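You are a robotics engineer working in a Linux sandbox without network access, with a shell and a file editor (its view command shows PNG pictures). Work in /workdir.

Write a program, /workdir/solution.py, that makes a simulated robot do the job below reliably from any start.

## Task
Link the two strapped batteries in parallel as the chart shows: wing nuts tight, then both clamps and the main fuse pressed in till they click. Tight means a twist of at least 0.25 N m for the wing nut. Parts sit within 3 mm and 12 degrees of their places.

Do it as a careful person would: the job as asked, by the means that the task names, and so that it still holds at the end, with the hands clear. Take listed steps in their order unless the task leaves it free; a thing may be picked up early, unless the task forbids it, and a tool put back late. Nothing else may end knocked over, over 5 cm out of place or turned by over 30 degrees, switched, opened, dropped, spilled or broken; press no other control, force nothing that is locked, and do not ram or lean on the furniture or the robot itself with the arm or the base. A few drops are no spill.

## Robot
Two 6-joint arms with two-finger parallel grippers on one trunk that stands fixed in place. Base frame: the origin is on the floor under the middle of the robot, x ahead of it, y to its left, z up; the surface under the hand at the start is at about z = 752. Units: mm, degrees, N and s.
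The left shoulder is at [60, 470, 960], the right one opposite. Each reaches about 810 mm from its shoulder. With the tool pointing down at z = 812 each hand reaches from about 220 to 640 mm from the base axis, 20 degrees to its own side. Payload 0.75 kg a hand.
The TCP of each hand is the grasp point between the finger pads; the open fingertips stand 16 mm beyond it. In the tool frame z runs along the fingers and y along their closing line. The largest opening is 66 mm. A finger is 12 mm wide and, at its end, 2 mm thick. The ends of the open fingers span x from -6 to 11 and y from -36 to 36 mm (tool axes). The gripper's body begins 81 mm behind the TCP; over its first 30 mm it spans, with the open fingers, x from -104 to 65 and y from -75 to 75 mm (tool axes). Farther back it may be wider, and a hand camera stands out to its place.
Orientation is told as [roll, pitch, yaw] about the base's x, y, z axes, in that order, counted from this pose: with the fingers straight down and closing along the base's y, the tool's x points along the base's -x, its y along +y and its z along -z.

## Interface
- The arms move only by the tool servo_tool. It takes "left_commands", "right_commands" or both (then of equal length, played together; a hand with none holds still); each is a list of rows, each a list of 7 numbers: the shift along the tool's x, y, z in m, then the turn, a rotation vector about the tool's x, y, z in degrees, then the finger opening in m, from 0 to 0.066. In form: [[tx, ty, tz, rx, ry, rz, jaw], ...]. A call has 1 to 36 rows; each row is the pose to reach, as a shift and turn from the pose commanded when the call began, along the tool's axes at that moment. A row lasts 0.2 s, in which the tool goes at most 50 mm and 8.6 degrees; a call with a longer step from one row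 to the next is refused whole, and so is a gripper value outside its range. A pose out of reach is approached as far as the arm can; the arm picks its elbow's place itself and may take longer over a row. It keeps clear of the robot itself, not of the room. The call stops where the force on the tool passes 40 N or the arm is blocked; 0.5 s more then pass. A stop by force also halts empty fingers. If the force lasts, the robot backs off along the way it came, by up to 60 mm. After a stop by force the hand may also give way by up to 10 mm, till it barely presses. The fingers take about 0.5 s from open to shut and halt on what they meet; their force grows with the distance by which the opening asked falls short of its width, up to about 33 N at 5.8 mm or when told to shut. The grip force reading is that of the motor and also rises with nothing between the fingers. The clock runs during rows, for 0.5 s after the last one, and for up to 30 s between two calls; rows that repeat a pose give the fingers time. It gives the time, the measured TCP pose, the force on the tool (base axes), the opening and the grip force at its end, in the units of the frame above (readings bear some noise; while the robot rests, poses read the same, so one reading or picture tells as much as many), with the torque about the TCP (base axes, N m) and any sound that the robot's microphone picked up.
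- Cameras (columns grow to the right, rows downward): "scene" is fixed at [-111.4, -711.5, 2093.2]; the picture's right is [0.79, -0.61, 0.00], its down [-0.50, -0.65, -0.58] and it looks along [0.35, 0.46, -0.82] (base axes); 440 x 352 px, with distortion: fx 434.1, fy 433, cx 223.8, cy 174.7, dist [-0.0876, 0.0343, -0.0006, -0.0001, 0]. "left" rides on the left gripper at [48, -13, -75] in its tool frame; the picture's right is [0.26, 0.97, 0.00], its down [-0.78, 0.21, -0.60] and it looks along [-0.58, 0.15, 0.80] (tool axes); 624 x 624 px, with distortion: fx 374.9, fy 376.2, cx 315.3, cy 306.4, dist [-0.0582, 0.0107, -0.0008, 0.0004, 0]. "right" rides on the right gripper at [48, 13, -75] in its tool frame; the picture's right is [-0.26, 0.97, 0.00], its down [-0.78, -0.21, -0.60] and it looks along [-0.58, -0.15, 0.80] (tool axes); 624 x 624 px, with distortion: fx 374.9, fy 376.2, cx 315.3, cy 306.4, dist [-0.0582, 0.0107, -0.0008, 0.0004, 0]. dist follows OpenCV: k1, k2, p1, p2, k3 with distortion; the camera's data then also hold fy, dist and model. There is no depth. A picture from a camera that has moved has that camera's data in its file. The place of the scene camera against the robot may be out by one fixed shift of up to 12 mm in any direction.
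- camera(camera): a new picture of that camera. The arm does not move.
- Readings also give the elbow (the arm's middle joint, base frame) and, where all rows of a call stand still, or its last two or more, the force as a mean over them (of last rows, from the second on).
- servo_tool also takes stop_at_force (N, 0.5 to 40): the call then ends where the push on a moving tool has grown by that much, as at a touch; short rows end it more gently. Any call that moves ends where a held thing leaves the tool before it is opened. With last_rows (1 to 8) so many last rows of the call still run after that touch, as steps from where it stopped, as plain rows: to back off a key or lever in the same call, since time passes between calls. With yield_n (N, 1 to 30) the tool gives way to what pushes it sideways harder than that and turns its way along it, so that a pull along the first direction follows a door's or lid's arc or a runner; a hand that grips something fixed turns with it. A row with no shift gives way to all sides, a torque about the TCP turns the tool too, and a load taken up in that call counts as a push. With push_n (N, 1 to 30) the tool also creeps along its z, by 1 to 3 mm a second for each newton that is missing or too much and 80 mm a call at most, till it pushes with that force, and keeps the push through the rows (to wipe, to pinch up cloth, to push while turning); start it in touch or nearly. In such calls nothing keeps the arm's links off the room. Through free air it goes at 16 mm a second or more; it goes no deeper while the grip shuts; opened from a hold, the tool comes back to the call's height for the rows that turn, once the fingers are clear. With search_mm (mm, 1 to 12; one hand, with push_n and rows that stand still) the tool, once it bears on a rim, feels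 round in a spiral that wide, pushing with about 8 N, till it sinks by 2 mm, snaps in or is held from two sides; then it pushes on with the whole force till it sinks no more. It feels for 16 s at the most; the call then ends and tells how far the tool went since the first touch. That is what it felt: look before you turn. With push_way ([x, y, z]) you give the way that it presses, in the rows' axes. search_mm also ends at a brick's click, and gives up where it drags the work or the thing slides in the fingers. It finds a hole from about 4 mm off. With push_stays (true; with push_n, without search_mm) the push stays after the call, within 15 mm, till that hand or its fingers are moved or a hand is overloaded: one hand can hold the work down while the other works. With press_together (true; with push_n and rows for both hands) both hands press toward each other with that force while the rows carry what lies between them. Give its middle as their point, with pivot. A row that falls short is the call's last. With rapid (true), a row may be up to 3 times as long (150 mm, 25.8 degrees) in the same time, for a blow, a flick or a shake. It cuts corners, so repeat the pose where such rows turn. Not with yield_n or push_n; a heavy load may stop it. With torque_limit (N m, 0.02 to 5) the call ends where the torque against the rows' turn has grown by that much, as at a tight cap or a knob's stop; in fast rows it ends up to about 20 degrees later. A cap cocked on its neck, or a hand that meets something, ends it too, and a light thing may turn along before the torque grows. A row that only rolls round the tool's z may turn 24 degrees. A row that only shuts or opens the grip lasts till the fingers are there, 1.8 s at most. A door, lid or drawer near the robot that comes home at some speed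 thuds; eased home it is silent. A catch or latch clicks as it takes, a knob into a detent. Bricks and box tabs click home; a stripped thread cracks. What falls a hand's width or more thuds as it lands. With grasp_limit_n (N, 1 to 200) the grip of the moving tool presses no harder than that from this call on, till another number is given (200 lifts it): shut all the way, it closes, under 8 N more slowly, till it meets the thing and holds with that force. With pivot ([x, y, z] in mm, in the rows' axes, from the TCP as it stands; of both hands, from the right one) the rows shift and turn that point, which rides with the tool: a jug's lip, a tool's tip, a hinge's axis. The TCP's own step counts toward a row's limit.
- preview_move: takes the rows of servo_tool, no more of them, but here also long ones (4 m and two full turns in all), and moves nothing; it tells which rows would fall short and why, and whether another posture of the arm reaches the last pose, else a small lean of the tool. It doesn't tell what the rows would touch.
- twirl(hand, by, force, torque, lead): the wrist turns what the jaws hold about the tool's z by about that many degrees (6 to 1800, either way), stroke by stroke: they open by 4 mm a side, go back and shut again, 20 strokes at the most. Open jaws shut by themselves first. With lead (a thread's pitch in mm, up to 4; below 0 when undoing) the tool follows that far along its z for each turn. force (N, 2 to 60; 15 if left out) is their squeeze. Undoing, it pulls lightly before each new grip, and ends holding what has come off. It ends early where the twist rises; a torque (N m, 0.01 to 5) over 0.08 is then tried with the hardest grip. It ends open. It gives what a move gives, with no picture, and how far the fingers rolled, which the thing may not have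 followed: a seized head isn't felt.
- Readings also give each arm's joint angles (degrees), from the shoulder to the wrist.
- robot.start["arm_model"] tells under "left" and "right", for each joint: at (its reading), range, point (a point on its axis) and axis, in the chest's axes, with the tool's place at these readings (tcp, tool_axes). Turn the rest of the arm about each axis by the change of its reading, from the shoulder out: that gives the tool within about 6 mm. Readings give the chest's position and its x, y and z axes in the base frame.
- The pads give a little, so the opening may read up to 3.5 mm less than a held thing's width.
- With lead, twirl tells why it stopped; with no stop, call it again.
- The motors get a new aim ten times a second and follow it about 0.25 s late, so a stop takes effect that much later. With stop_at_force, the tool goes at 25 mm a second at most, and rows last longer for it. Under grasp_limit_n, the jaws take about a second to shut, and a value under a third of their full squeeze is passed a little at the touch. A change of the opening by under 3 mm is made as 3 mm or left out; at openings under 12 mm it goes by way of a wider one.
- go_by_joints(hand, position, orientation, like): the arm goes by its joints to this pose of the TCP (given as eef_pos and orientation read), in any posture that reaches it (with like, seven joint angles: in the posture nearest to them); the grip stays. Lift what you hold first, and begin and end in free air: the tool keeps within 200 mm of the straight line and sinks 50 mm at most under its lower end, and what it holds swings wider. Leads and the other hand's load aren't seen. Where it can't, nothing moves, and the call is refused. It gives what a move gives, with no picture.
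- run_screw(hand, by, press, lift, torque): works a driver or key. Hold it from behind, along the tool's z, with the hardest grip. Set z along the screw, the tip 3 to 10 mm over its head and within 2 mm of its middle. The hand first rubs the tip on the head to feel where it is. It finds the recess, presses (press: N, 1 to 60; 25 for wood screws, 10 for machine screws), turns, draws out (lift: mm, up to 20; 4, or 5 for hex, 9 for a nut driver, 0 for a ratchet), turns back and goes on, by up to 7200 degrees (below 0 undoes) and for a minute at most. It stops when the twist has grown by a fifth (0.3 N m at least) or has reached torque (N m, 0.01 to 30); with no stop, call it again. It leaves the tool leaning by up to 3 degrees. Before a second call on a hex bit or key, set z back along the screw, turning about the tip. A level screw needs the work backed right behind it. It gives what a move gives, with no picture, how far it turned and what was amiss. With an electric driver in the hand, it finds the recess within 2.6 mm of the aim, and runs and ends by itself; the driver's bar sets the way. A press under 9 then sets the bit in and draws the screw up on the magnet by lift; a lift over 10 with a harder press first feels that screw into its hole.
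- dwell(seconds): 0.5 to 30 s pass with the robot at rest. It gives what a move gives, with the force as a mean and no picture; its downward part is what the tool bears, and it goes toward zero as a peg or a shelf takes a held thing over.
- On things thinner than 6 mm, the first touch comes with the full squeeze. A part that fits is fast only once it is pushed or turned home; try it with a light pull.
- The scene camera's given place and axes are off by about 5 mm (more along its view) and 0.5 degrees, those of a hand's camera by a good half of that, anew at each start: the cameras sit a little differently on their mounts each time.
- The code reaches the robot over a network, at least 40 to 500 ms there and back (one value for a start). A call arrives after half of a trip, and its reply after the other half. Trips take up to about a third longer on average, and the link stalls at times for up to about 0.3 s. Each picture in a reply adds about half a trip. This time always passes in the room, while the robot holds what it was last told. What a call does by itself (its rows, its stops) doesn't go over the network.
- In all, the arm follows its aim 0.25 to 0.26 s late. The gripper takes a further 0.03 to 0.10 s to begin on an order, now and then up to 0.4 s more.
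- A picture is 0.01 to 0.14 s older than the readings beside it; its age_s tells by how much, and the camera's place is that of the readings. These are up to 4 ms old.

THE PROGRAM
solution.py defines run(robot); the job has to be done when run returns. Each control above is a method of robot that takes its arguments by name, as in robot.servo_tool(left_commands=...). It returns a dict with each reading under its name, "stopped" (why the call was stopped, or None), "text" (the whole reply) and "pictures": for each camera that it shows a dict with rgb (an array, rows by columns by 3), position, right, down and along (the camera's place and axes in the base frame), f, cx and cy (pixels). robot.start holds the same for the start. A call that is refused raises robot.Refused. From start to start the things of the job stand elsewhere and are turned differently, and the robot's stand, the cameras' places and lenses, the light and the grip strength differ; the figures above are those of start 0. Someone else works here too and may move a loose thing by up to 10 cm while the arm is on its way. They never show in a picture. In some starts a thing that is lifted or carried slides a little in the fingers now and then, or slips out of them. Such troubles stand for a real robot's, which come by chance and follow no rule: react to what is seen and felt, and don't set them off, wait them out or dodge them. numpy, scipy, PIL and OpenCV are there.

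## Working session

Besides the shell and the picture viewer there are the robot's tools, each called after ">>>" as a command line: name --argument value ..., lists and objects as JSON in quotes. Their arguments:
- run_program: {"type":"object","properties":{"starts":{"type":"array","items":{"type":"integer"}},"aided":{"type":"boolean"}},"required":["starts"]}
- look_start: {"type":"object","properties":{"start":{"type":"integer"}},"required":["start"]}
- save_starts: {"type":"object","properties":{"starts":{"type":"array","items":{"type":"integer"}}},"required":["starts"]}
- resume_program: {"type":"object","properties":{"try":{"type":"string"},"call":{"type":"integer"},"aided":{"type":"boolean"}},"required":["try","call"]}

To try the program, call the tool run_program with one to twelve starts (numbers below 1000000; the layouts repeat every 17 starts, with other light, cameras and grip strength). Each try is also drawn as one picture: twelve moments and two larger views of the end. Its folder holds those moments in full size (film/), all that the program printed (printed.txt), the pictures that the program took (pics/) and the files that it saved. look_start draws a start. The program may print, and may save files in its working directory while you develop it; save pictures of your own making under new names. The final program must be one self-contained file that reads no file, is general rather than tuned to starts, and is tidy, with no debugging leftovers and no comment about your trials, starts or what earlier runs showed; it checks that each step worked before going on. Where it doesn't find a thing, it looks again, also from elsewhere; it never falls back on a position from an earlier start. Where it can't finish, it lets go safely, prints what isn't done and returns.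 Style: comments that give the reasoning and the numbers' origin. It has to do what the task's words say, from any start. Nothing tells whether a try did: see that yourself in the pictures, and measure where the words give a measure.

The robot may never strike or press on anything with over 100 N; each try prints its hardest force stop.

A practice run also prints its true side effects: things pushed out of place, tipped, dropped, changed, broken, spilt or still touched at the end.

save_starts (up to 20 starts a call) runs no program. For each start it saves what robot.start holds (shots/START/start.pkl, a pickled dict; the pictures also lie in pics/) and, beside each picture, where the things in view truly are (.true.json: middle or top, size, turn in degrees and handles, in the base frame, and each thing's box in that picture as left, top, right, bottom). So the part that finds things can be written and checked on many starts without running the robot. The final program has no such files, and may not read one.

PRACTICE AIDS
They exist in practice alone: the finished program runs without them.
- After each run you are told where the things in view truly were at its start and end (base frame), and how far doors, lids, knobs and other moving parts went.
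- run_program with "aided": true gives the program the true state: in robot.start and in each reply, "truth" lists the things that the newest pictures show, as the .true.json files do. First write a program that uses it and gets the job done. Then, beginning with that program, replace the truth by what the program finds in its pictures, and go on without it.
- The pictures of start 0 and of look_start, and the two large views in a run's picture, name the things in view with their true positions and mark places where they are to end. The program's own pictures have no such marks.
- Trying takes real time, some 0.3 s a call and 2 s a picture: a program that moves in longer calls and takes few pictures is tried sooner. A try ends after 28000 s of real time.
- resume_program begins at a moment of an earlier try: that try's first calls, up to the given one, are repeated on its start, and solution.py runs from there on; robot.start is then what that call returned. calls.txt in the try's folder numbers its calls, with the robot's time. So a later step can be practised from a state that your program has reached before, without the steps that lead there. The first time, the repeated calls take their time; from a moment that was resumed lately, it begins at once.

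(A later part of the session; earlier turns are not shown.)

```bash
cd /workdir && cat src/p6_job.py
```

```text
# ------------------------------------------------------------------ finding and picking

# The corners of the gripper's body (tool frame): the rail, the block opposite the camera, the camera,
# the fingers' roots and the wrist. The points halfway between them stand for its edges.
BODY = np.concatenate([box((-17, 17), (-75, 75), (-75, -98)), box((-105,), (-22, 22), (-98,)),
                       box((-115,), (-22, 22), (-120, -150)), box((55,), (-25, 25), (-73,)),
                       box((65,), (-25, 25), (-83, -110)), box((-28, 28), (-45, 45), (-50,)),
                       box((-35, 35), (-35, 35), (-200,))])
BODY = np.unique((BODY[:, None] + BODY).reshape(-1, 3) / 2, axis=0)

# Boxes to keep the body off (batteries' frame): the table, the batteries, their ridge, the chart, the posts.
OBSTACLES = np.array([[(-900, -900, -400), (900, 900, -TABLE_BELOW_WASHERS)], [(-165, -186, -400), (165, 186, -2)],
                      [(-40, -186, -400), (40, 186, 11)], [(225, -215, -400), (600, 215, 300)]]
                     + [[(x - 8, y - 8, -400), (x + 8, y + 8, POST_HEIGHT)]
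                        for x in (POST_X, -POST_X) for y in (TERMINAL_Y, -TERMINAL_Y)], float)

# The robot keeps its gripper out of this box round the arm's own base (from the shoulder; from preview_move).
ARM_BASE = np.array([[(-200, -150, -400), (122, 150, -60)]], float)

EASY_STRETCH = 580.0        # beyond it the robot's own solver trails the rows
MOST_BEND = JOINT_HIGH[4] - 8
# A way to hold a part: the tool's pose in the part's frame, and how awkward it is for the arm.
Hold = namedtuple("Hold", "tool strain")


EASY, AWKWARD = 2.5, 20.0                               # limits of the strain
PAD = np.array([4.0, 0.0, 12.0])                        # the middle of the pads' lower end


def fingertips(jaw):
    return box(FINGER_TIP_X, np.outer((-1, 1), (jaw / 2, jaw / 2 + 3)).ravel(), (FINGER_TIP_Z,))


def low_hold(point, yaw, tilt, lean=0.0, jaw=12.0):
    """The tool with its pads over a point and their lowest corner just above that point's level."""
    tool = aimed(point, yaw, tilt, lean, PAD)
    return shifted(tool, Z * (point[2] + 0.5 - at(tool, fingertips(jaw))[:, 2].min()))


def distance_to(boxes, points):
    """The least distance of any point from any box; below zero inside one."""
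    beyond = np.maximum(boxes[:, 0] - points[:, None], points[:, None] - boxes[:, 1])
    return (norm(np.maximum(beyond, 0), axis=-1) + np.minimum(beyond.max(-1), 0)).min()


def posture(arm, tool, spin=0.0):
    """The joints for a pose, with the wrist's two rolling joints together as near as may be to a spin."""
    joints = backward(arm.hand, tool)
    joints[5] = spin + wrap(joints[3] + joints[5] - spin) - joints[3]
    return joints


def easiest(holds):
    return min(holds, key=lambda hold: hold.strain)


def bearing(arm, point):
    return heading(point - shoulder(arm.hand))


def backed_off(tool, distance):
    """A pose on the way to a grasp. Mostly back along the fingers, it keeps the part in the picture."""
    return shifted(tool, distance * unit(0.4 * Z - tool[:3, 2]))


TRAVEL_HEIGHT = 85.0        # of the TCP over the washers
CARRY_HEIGHT = 58.0         # likewise, with a small part: just over the terminals, it won't bounce far if it slips
LIFTED = 150.0              # likewise, with a link that hangs 100 mm lower, or for a move that may sink by 50


class Bench:
    """The two arms at the table: calibration, searching and picking."""

    def __init__(self, robot):
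        self.rig = Rig(robot)
        self.left, self.right = self.rig.left, self.rig.right
        self.obstacles = OBSTACLES
        self.sources = {}                # for a hand that holds something, the tool's pose where it took it
        self.views = {}                  # each arm's latest pictures of the table (True) and of the batteries (False)
        self.nearby = {}                 # for each hand, the batteries' pose as it last showed where the hand works
        self.snapped = {}                # for each part that has snapped in, the count of pops till then
        self.retry = False               # whether the present step has been begun before

    @property
    def bank(self):
        return self.rig.calibration.bank()

    @property
    def table(self):
        return self.bank[2, 3] - TABLE_BELOW_WASHERS

    def up_top(self, point):
        return point[2] > self.table + TABLE_BELOW_WASHERS / 2

    def ground(self, point):
        """The point under another, on the table or on the batteries."""
        return np.r_[point[:2], self.bank[2, 3] - 1.5 if self.up_top(point) else self.table]

    def look(self, arm):
        view = arm.look()
        view.screens.append((BATTERY_BODY, inv(view.camera) @ self.bank, 0.0))
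        return view

    # -------------------------------------------------------------- getting about

    def within_reach(self, arm, tool):
        """The pose with no more bend of the wrist than that has, drawn in as far as an easy stretch needs,
        or moved out of the way of the arm's base."""
        joints = backward(arm.hand, tool)
        if joints[4] > MOST_BEND:
            tool = pose(tool[:3, 3], forward(arm.hand, np.r_[joints[:4], MOST_BEND, joints[5]])[:3, :3])
        wrist = at(tool, -Z * WRIST_TO_TCP) - shoulder(arm.hand)
        excess = norm(wrist[:2]) - np.sqrt(EASY_STRETCH ** 2 - wrist[2] ** 2)
        return shifted(tool, X * max(4 - self.base_gap(arm, tool), 0) - way(heading(wrist)) * max(excess, 0))

    def leaned(self, arm, tool, point, most=EASY_STRETCH):
        """A pose tipped outward about a point till the arm's stretch is within a limit; by 14 degrees and up
        to a tilt of 45 at most."""
        for _ in range(7):
            if stretch(arm.hand, tool) > most and angle_between(tool[:3, 2], -Z) < 43:
                tool = turned_about(tool, point, 2 * way(bearing(arm, point) - 90))
        return tool

    def raised(self, arm, tool, height=TRAVEL_HEIGHT):
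        return self.within_reach(arm, shifted(tool, Z * max(self.bank[2, 3] + height - tool[2, 3], 0)))

    def gap(self, tool):
        """How far the gripper's body stays from the fixed things."""
        return distance_to(self.obstacles, at(inv(self.bank) @ tool, BODY))

    def base_gap(self, arm, tool):
        """How far it stays from the arm's base, as the robot reckons it."""
        if tool[0, 3] > 420:
            return 50.0
        read = self.rig.calibration.read_tool(arm.hand, tool, None)
        return distance_to(ARM_BASE + shoulder(arm.hand), at(read, BODY))

    def occupy(self, place, radius, height):
        """Adds a part that now sits at a place on the batteries to the things to keep off."""
        self.obstacles = np.r_[self.obstacles, [place + [(-radius, -radius, 0), (radius, radius, height)]]]

    def rise(self, arm, height, drawing=0.0):
        """Lifts the hand off the work, drawing it back along the fingers by a share of that, and makes sure
        that it got there before it goes on sideways."""
        lift = Z * max(height, 0) - arm.tool[:3, 2] * [1, 1, 0] * np.clip(height, 0, 30) * drawing
        # A stretched arm leans the hand, and draws in only once the fingertips are over what stands behind them.
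        freed, target = (self.leaned(arm, tool, at(tool, FINGERTIP))
                         for tool in (shifted(arm.tool, lift * 14 / max(height, 14)), shifted(arm.tool, lift)))
        target = self.within_reach(arm, target)
        for _ in range(4):
            arm.go(*([freed] if arm.tool[2, 3] < freed[2, 3] - 6 else []), target, speed=12)
            if arm.tool[2, 3] > target[2, 3] - 6:
                return
            note("not risen", change_to(target, arm.tool), arm.force)
            arm.doubt = 1.0
            if norm(arm.force[:2]) > 12 and arm not in self.sources:
                # Friction holds a finger that is pressed against something: give way to the push.
                arm.go(shifted(arm.tool, 6 * unit(arm.force * [1, 1, 0])), jaw=arm.opening - 4, speed=12)
        if arm.tool[2, 3] < target[2, 3] - 0.6 * height - 6:
            raise Trouble(f"the {arm.hand} hand is caught")

    def travel(self, arm, target, jaw=None, speed=36.0, height=TRAVEL_HEIGHT):
        """Goes straight to a pose if the way is open, else up, across and down."""
        way_there = interpolated(arm.aim, target, 15, 8)
        tips = at(inv(self.bank), [at(tool, FINGERTIP) for tool in way_there])
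        low = (abs(tips[:, :2]) < OBSTACLES[1, 1, :2] + 40).all(1) & (tips[:, 2] < height - 25)
        over = [self.raised(arm, arm.aim, height), self.raised(arm, target, height)]
        start, end = posture(arm, over[0], arm.joints[3] + arm.joints[5]), posture(arm, over[1])
        if abs((end - start)[[3, 5]].sum()) > 110:
            # The shortest turn might lead past the last joint's end, so the hand turns as the joints would.
            turns = [(share, forward(arm.hand, start + share * (end - start))[:3, :3]) for share in (1 / 3, 2 / 3)]
            over[1:1] = [self.within_reach(arm, pose(between(*over, share)[:3, 3], turned)) for share, turned in turns]
        if len(over) > 2 or low.any() or min(self.gap(tool) for tool in way_there) < 15:
            self.move(arm, *over, target, jaw=jaw, speed=speed)
        else:
            self.move(arm, target, jaw=jaw, speed=speed)

    def carry(self, arm, held, goal):
        """Takes a held part to a pose, slowly and low."""
        self.travel(arm, self.within_reach(arm, goal @ inv(held)), speed=20, height=CARRY_HEIGHT)

    def move(self, arm, *targets, **options):
        stopped = arm.go(*targets, **options)
        if stopped:
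            raise Trouble(f"the {arm.hand} arm was stopped: {stopped}")
        if norm(change_to(arm.tool, targets[-1])) > 35:
            raise Trouble(f"the {arm.hand} arm fell short of a pose")

    def park_pose(self, arm):
        return aimed(np.array([330, 430 * arm.side, 1070.0]))

    def park(self, arm):
        self.nearby.pop(arm.hand, None)
        self.travel(arm, self.park_pose(arm))
        if abs(arm.joints[3]) > 90:
            self.unwind(arm)

    def unwind(self, arm):
        """Goes to the parking place by the joints, which frees a wrist that has turned over or hit an end."""
        self.rise(arm, self.bank[2, 3] + LIFTED - arm.tool[2, 3])
        parked = self.park_pose(arm)
        self.rig.call("go_by_joints", hand=arm.hand, position=parked[:3, 3].tolist(), orientation=[0, 0, 0],
                      like=np.insert(backward(arm.hand, parked), 2, 0).tolist())
        arm.lose_track()

    def strain(self, arm, tool):
        """How awkward a pose is: 1 is about the most that still works well."""
        joints, reach = posture(arm, tool), stretch(arm.hand, tool)
        gap, base_gap = self.gap(tool), self.base_gap(arm, tool)
        # A wrist that is nearly straight rolls wildly for a small turn, and may turn over.
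        excess = np.array([(reach - 555) / 35, (35 - joints[4]) / 20, (joints[4] - 105) / 15, (joints[2] - 145) / 25,
                           (abs(joints[3]) - 70) / 25, (abs(joints[5]) - 135) / 30,
                           (25 - gap) / 20, (15 - base_gap) / 12])
        impossible = reach > FULL_REACH or abs(joints[5]) > JOINT_HIGH[5] - 5 or min(gap, base_gap) < 0
        return (np.maximum(excess, 0) ** 4).sum() + 50 * impossible

    def low_strain(self, arm, tool, jaw, overhead):
        """The strain of a grasp down on a level, where the open fingers need room too."""
        tips = at(tool, fingertips(jaw))
        return (self.strain(arm, tool) + 50 * (distance_to(self.obstacles, at(inv(self.bank), tips)) < 0)
                + (10 * overhead.taken[overhead.cells(tips)].mean() if overhead else 0))

    def viewing(self, arm, point, distance):
        """An easy pose with a point this far before the fingertips, where they hide nothing."""
        yaw = bearing(arm, point)
        options = [(backed_off(aimed(point, yaw + swing, tilt, 0, FINGERTIP), distance), abs(swing) / 30)
                   for tilt in range(10, 50, 5) for swing in (0, -30, 30)]
        return self.within_reach(arm, min(options, key=lambda one: self.strain(arm, one[0]) + one[1])[0])

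    # -------------------------------------------------------------- calibration

    def calibrate(self):
        arms = self.left, self.right
        self.rig.play({arm: arm.rows([self.park_pose(arm)]) for arm in arms})
        for arm in arms:
            self.measure_mount(arm)
            self.first_sight(arm)
            side, learnt = arm.side, 0
            # Widely different turns of the hand tell the joints' errors apart.
            for place, yaw, tilt, lean in (((-150, 110, 130), -70, 0, 0), ((-170, 90, 90), 50, 15, 0),
                                           ((0, 130, 90), -10, 27, -14), ((-160, 100, 70), -15, 5, 0)):
                tool = aimed(at(self.bank, np.array(place) * [1, side, 1]), yaw * side, tilt, lean * side)
                self.move(arm, self.within_reach(arm, tool))
                view = arm.look()
                learnt += view.learn_bank(view.bank_match()) or view.learn_bank(view.first_bank_match())
            note("calibrated", arm.hand, learnt, self.rig.calibration.state[Calibration.JOINTS[arm.hand]], self.rig.calibration.state[Calibration.MOUNT[arm.hand]], self.bank[:3, 3])
            if learnt < 2:
                raise Trouble(f"the {arm.hand} camera could not be calibrated")
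            self.move(arm, self.park_pose(arm))

    def measure_mount(self, arm):
        """Finds the camera's seat from the fingers' outline against the table, at three openings."""
        views = []
        for shift, jaw in (((0, -20, -150), 45), ((-30, -20, -100), 25), ((30, 0, 0), 66)):
            self.move(arm, shifted(self.park_pose(arm), np.array(shift) * [1, arm.side, 1]), jaw=jaw)
            views.append(arm.look())
        tries = [[view.finger_match(guess) for view in views] for view in views for guess in view.finger_guesses()]
        best = max(tries, key=lambda fits: sum(worth for _, worth in fits))
        note("fingers", [round(found.share, 2) for found, _ in best], sorted({round(sum(w for _, w in fits) / sum(w for _, w in best), 2) for fits in tries})[-4:])
        if max(found.share for found, _ in best) < 0.5:
            raise Trouble(f"the {arm.hand} camera does not show the fingers")
        for view, (found, _) in zip(views, best):
            view.learn_fingers(found)

    def first_sight(self, arm):
        """Looks for the batteries from places along the table's front."""
        for shift in (70, 0, 140, -50):
            self.move(arm, self.within_reach(arm, aimed(np.array([285, self.bank[1, 3] + shift * arm.side, 1115]),
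                                                        -20 * arm.side, 12)))
            view = arm.look()
            found = view.first_bank_match()
            note("first", found.share, found.count)
            if found.count > 200 and view.learn_bank(found):
                return
< truncated lines 277-303 >
...[2, 3], lambda points: self.on_top(points, WING_TIP + 4))

    def viewpoints(self, arm):
        """Places to look from, each with whether it is for the table. The open fingers hide two wedges of
        each picture, so they overlap. A part is on the batteries only if it has fallen there."""
        middle = (self.bank[1, 3] + (186 + 660) * arm.side) / 2
        for x, aside, z, tilt in ((340, -50, 1040, -15), (400, -130, 1030, -15), (340, 40, 1040, -15),
                                  (520, -20, 1000, 0), (520, -110, 1000, 0), (270, -130, 1030, -20)):
            yield self.within_reach(arm, aimed(np.array([x, middle + aside * arm.side, z]), 0, tilt)), True
        for x, y in ((-140, 160), (30, 160), (30, 50), (-140, 50)) if self.retry else ():
            point = at(self.bank, (x, y * arm.side, 115))
            yield self.within_reach(arm, aimed(point, bearing(arm, point))), False

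    def scan(self, arm, view, part, table):
        """Fits of a part in a picture of the table or of the batteries' top."""
        def wanted(points):
            return self.on_table(arm, points) if table else self.on_top(points, 12 * (part is NUT))
        level = self.table + 5 * (part is FUSE) if table else self.bank[2, 3] - 1.5     # the fuse has a rest
        fits = view.scan(part if table else on_dark(part), level, wanted)
        fits = [fit._replace(pose=rested(fit.pose, part.rest)) for fit in fits]
        if self.retry and part.name in TETHERED and max((fit.share for fit in fits), default=0) < 0.55:
            fits += view.scan(on_dark(part), level + 10, wanted, askew=True)
        note("scan", part.name, [(round(fit.share, 2), fit.pose[:3, 3].round()) for fit in sorted(fits, key=lambda fit: -fit.share)[:3]])
        return [fit for fit in fits if fit.share > 0.4 and not view.reddened(part, fit.pose)]

    def sightings(self, arm, part, choose, limits):
        """Poses at which the part seems to lie, looking from one place after another, in one round for
        each limit of strain."""
        for limit in limits:
            doubtful, blocked, tried = [], [], []
            for viewpoint, table in self.viewpoints(arm):
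                self.travel(arm, viewpoint, jaw=66)
                view = self.look(arm)
                self.views[arm, table] = self.views.get((arm, table), [])[-5 if table else -3:] + [view]
                rated = [(choose(fit.pose).strain, fit) for fit in self.scan(arm, view, part, table)]
                for strain, fit in sorted(rated, key=lambda one: one[0] - 4 * one[1].share):
                    if strain >= limit:
                        blocked.append(fit)
                    elif fit.share < 0.52:
                        doubtful.append(fit)
                    elif sum(norm(fit.pose[:3, 3] - place) < 20 for place in tried) < 2:
                        tried.append(fit.pose[:3, 3])
                        yield fit.pose
            for fit in sorted(doubtful, key=lambda fit: -fit.share)[:3]:
                yield fit.pose
            best = max(blocked, key=lambda fit: fit.share, default=None)
            if part is FUSE and blocked and best.share > 0.55:          # it has rolled up to something
                found = self.move_clear(arm, part, best.pose, 0 * Z, 90)
                yield from [] if found is None else [rested(found, part.rest)]

    def find_again(self, arm, part, found):
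        """The part's pose from close by, or None: it may have been moved since it was seen."""
        view, shape = self.look(arm), (on_dark(part) if self.up_top(found[:3, 3]) else part).shape
        fit = view.find(shape, [found], spread(4, 4, 3.5, 1.5, 1.5, 5), 4)
        note("again", part.name, round(fit.share, 2), int(fit.count), change_to(found, fit.pose).round(1))
        if self.retry and fit.share < 0.62:
            askew = view.find_askew(shape, found)
            note("askew", round(askew.share, 2), int(askew.count), change_to(found, askew.pose).round(1))
            if askew.share > max(fit.share + 0.06, 0.48) and askew.count > 30 and not self.fitted(part, askew.pose):
                return askew.pose
        good = fit.share > 0.48 and fit.count > 30 and not self.fitted(part, fit.pose)
        return rested(fit.pose, found) if good else None

    def take(self, arm, part, found, hold):
        """Comes down on a part, shuts the fingers and lifts it. Gives its pose in the tool, or None."""
        self.move(arm, self.within_reach(arm, backed_off(found @ hold, 28)), speed=15)
        fit = self.look(arm).find(part.shape, [found], spread(1.5, 1.5, 1.5, 0.7, 0.7, 2.5))
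        note("take", fit.share, fit.count, change_to(found, fit.pose))
        if fit.share < 0.4 or self.fitted(part, fit.pose):
            return None
        grasp = fit.pose @ hold
        self.move(arm, shifted(grasp, Z * 12), grasp, speed=7)
        # Fingertips that already stand on the ground would only be twisted by a correction.
        miss = at(arm.tool, FINGERTIP) - at(grasp, FINGERTIP)
        if arm.force[2] > 10 and miss[2] < 6:
            grasp = shifted(grasp, Z * miss[2])
            arm.ease()
        elif part.name == NUT.name or norm(miss / [2, 2, 3]) > 1:
            arm.settle(grasp, tolerance=1.2, tries=2)
        held = inv(arm.tool) @ fit.pose
        note("at grasp", change_to(grasp, arm.tool), arm.joints, arm.force)
        if norm(change_to(grasp, arm.tool)) < 7:
            arm.grip(0)
            self.sources[arm] = grasp
            gripped = 5 < arm.opening < part.width + 2
            if gripped and not arm.go(shifted(arm.aim, Z * 24), speed=8) and arm.tool[2, 3] > grasp[2, 3] + 7:
                held = self.in_hand(arm, part, self.look(arm), held)
                if held is not None:
                    return held
        note("not taken", arm.opening)
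        self.put_back(arm)
        return None

    def in_hand(self, arm, part, view, held):
        """Measures a held part's pose in the tool anew; it may have slid, or swung round between the pads.
        None if it isn't there."""
        swung = [turned_about(held, PAD, Y * angle) for angle in range(-75, 76, 15)]
        for guesses, doubt in (([held], 1.5), ([held], 4.5), (swung, 3)):
            covariance = in_axes(spread(*doubt * np.array([1, 1, 1, 1.5, 3, 1.5])), view.tool[:3, :3])
            fit = view.find(part.shape, [view.tool @ guess for guess in guesses], covariance)
            note("held" if fit.share < 0.6 or norm(change_to(held, inv(view.tool) @ fit.pose)) > 4 else ".", round(fit.share, 2), int(fit.count), change_to(held, inv(view.tool) @ fit.pose), arm.opening)
            if fit.share > 0.5 and fit.count > 25 and arm.opening > 5:
                view.screens.append((part.shape, inv(view.camera) @ fit.pose, 1.0))
                return inv(view.tool) @ fit.pose
        return None

    def still_held(self, arm, part, view, held):
        held = self.in_hand(arm, part, view, held)
        if held is None:
            raise Trouble(f"the {part.name} slipped out")
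        return held

    def pick(self, arm, part, found, choose):
        """Picks up a part from about where it was seen, with the hold that choose(pose) gives.
        Gives its pose in the tool, or None."""
        def approach(hold):
            self.travel(arm, self.within_reach(arm, backed_off(found @ hold.tool, 70)), part.width + part.play)
        for _ in range(3):
            approach(choose(found))
            found = self.find_again(arm, part, found)
            hold = None if found is None else choose(found)
            if hold is None or hold.strain > AWKWARD:
                return None
            if norm(change_to(arm.tool, found @ hold.tool)[3:]) > 15:
                approach(hold)
            held = self.take(arm, part, found, hold.tool)
            if held is not None:
                return held
        return None

    def try_fetch(self, arm, part, choose, limits, found=None):
        """Picks up a part from where it has been found, or else from wherever it is sighted."""
        for found in chain([] if found is None else [found], self.sightings(arm, part, choose, limits)):
            held = self.pick(arm, part, found, choose)
            if held is not None:
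                return held
        return None

    def fetch(self, arm, part, choose, found=None):
        """Finds a part and picks it up. Gives its pose in the tool."""
        held = self.try_fetch(arm, part, choose, (AWKWARD, AWKWARD), found)
        if held is None:
            raise Trouble(f"the {part.name} was not picked up")
        return held

    def free_spots(self, arm):
        """Places on the table that the latest search shows bare, with room for the open fingers."""
        spots = np.array([(x, y * arm.side, self.table) for x in range(300, 521, 44) for y in range(200, 561, 40)])
        spots = spots[self.overhead(arm, True).bare(spots)]
        if not len(spots):
            raise Trouble("there is no room to set a part down")
        return spots

    def move_clear(self, arm, part, found, middle, step, overhead=None):
        """Takes a part that lies too near something, or oddly, in any way that the hand fits (turned in these
        steps against the part), and lays it in the open. Gives about where it is then, or None."""
        def hold(yaw, tilt):
            tool = low_hold(self.ground(at(found, middle)), heading(found[:3, 0]) + yaw, tilt, 0, 66)
            return Hold(tool, self.low_strain(arm, tool, 66, overhead) + (wrap(yaw, 90) / 30) ** 2 + (tilt / 80) ** 2)
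        grasp, strain = easiest(hold(yaw, tilt) for yaw in range(0, 360, step) for tilt in range(-20, 51, 10))
        note("move clear", strain, backward(arm.hand, grasp))
        if strain > AWKWARD:
            return None
        self.travel(arm, self.within_reach(arm, backed_off(grasp, 45)), 66)
        closer = self.find_again(arm, part, found)
        if closer is not None:
            grasp = shifted(grasp, (at(closer, middle) - at(found, middle)) * [1, 1, 0])
        self.move(arm, shifted(grasp, Z * 20), speed=12)
        arm.settle(shifted(grasp, Z * 20), tolerance=1.5)
        arm.go(grasp, speed=7, stop_at_force=15)
        arm.grip(0)
        self.sources[arm] = grasp = arm.tool
        note("blind", arm.opening, arm.force)
        if arm.opening < 2:
            self.let_go(arm, 30)
            return found
        # The spot has to leave the hand room, whichever way the part comes to lie.
        spot = min(self.free_spots(arm), key=lambda spot: sum(
            self.strain(arm, low_hold(spot, yaw, tilt)) for yaw, tilt in ((0, 30), (0, -20), (70, 0), (-70, 0))))
        point = self.ground(at(found, middle))
        laid = min((turned_about(shifted(grasp, spot - point), spot, Z * yaw) for yaw in range(0, 360, 20)),
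                   key=lambda tool: self.strain(arm, tool) + norm(change_to(grasp, tool)[3:]) / 200)
        self.rise(arm, 40, 0.4)
        self.travel(arm, shifted(laid, Z * 40), speed=20, height=CARRY_HEIGHT)
        arm.go(shifted(laid, Z * 2), speed=8, stop_at_force=15)
        self.let_go(arm)
        return laid @ inv(grasp) @ found

    def set_down(self, arm, part, held, spot):
        """Lays a held part on a level, with a light touch, and lets go."""
        self.carry(arm, held, shifted(spot, Z * 38))
        held = self.still_held(arm, part, self.look(arm), held)
        self.move(arm, shifted(spot, Z * 4) @ inv(held), speed=8)
        arm.press(3)
        arm.ease()
        note("laid", change_to(spot, arm.tool @ held), arm.force)
        self.let_go(arm)

    def let_go(self, arm, extra=14.0, height=45.0, drawing=0.4):
        """Opens the fingers and rises."""
        arm.grip(min(arm.opening + extra, 66))
        self.sources.pop(arm, None)
        self.rise(arm, height, drawing)

    def put_back(self, arm):
        """Lays what a hand still holds where it was taken from, and frees the hand."""
        if arm in self.sources and arm.opening > 5:
            source = self.sources[arm]
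            if norm(change_to(arm.tool, source)) > 40:
                self.rise(arm, 25)
                self.travel(arm, self.within_reach(arm, shifted(source, Z * 25)), speed=20)
            arm.go(shifted(source, Z), speed=8, free=False)
            arm.ease()
        self.let_go(arm, drawing=0)

    def lower_onto(self, arm, part, held, goal, locate, rim, rest):
        """Lowers a held part onto its seat, which locate(view) measures. It meets a rim this high over the
        seat if it is a little off, and comes to rest this high if not. Gives the part's pose in the tool
        and the seat's pose."""
        def tool(height):
            # A cable may have swung the part round between the pads, so that it can't be held quite level.
            return self.leaned(arm, shifted(goal, Z * height) @ inv(held), goal[:3, 3] + Z * height, FULL_REACH - 8)
        snaps = self.rig.snaps
        self.move(arm, self.within_reach(arm, tool(rim + 11)), speed=12)
        view = self.look(arm)
        held, goal = self.still_held(arm, part, view, held), locate(view)
        for _ in range(4):
            self.move(arm, tool(rim + 4), speed=6)
            arm.settle(tool(rim + 4), held[:3, 3])
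            over_seat = norm(change_to(arm.tool, tool(rim + 4))[:2]) < 7        # a cable may pull the soft arm aside
            for options in ({}, {"search_mm": 5}) if over_seat else ():
                arm.press(8, **options)
                view = self.look(arm)
                held = self.still_held(arm, part, view, held)
                off = at(view.tool, held[:3, 3]) - goal[:3, 3]
                note("lowered", part.name, options, off, turn_of((view.tool @ held @ inv(goal))[:3, :3]), arm.force)
                if self.rig.snaps > snaps or norm(off[:2]) < 3 and off[2] < rest:
                    return held, goal
            arm.ease()
            self.move(arm, tool(rim + 8), speed=8)
            view = self.look(arm)
            held, goal = self.still_held(arm, part, view, held), locate(view)
        raise Trouble(f"the {part.name} would not go onto its seat")

    def near(self, view, point):
        """The batteries' pose as it shows about a point of them. Measured in the same picture as a held
        part, it is free of what the calibration leaves over."""
        bank = self.nearby.get(view.hand, self.bank)
        for doubt in (1.2, 3.5):
            covariance = carried(spread(doubt, doubt, doubt, 0.3, 0.3, 0.4), bank[:3, 3] - at(bank, point))
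            as_before = shifted(self.bank, at(bank, point) - at(self.bank, point))
            fit = view.find(BATTERIES, [self.bank, as_before], covariance)
            note("near" if fit.share < 0.5 or norm(at(fit.pose, point) - at(self.bank, point)) > 2.5 else ".", round(fit.share, 2), int(fit.count), at(fit.pose, point) - at(self.bank, point))
            if fit.share > 0.45 and fit.count > 12:
                bank = self.nearby[view.hand] = fit.pose
                break
        return bank
```

```bash
cd /workdir && sed -n 272,306p src/p6_job.py && grep -n "viewpoints\|fuse_spot" src/*
```

```text
            view = arm.look()
            found = view.first_bank_match()
            note("first", found.share, found.count)
            if found.count > 200 and view.learn_bank(found):
                return
        raise Trouble("the batteries were not found")

    # -------------------------------------------------------------- searching

    def on_table(self, arm, points):
        """Which points lie on this arm's part of the table, off the batteries and not behind them."""
        x, y, _ = at(inv(self.bank), points).T
        return (((y * arm.side > np.where(x > 200, 260, 186)) | (x < -165) & (y * arm.side > -60))
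                & (norm(points[:, :2] - shoulder(arm.hand)[:2], axis=1) < 760) & (points[:, 0] > 150))

    def on_top(self, points, clear=0.0):
        """Which points lie over the batteries, this far clear of the studs."""
        x, y, _ = abs(at(inv(self.bank), points)).T
        return (x < 190) & (y < 210) & (np.hypot(x - STUD_X, y - TERMINAL_Y) >= clear)

    def fitted(self, part, frame):
        """Whether a fit is that of something already on a stud: a nut, or the red link taken for the black."""
        point = frame[None, :3, 3]
        on_stud = self.on_top(point)[0] and not self.on_top(point, 12)[0]
        return on_stud and (part.name == NUT.name or part is LUGS[DARK] and at(inv(self.bank), point)[0, 0] < 0)

    def overhead(self, arm, table, views=None):
        """The map of the table or of the batteries' top, by default from the latest search."""
        views = views or self.views.get((arm, table), [])
        if table:
            return Overhead(views, self.table, lambda points: self.on_table(arm, points))
        return Overhead(views, self.bank[2, 3], lambda points: self.on_top(points, WING_TIP + 4))

    def viewpoints(self, arm):
        """Places to look from, each with whether it is for the table. The open fingers hide two wedges of
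src/p6_job.py:305:    def viewpoints(self, arm):
src/p6_job.py:333:            for viewpoint, table in self.viewpoints(arm):
src/p9_job.py:12:    fuse_spot = None
src/p9_job.py:111:            self.fuse_spot = spot
src/p9_job.py:131:        held = self.try_fetch(arm, FUSE, choose, (AWKWARD,), self.fuse_spot if found is None else found)
src/p9_job.py:135:            held = self.fetch(arm, FUSE, choose, self.fuse_spot)
```

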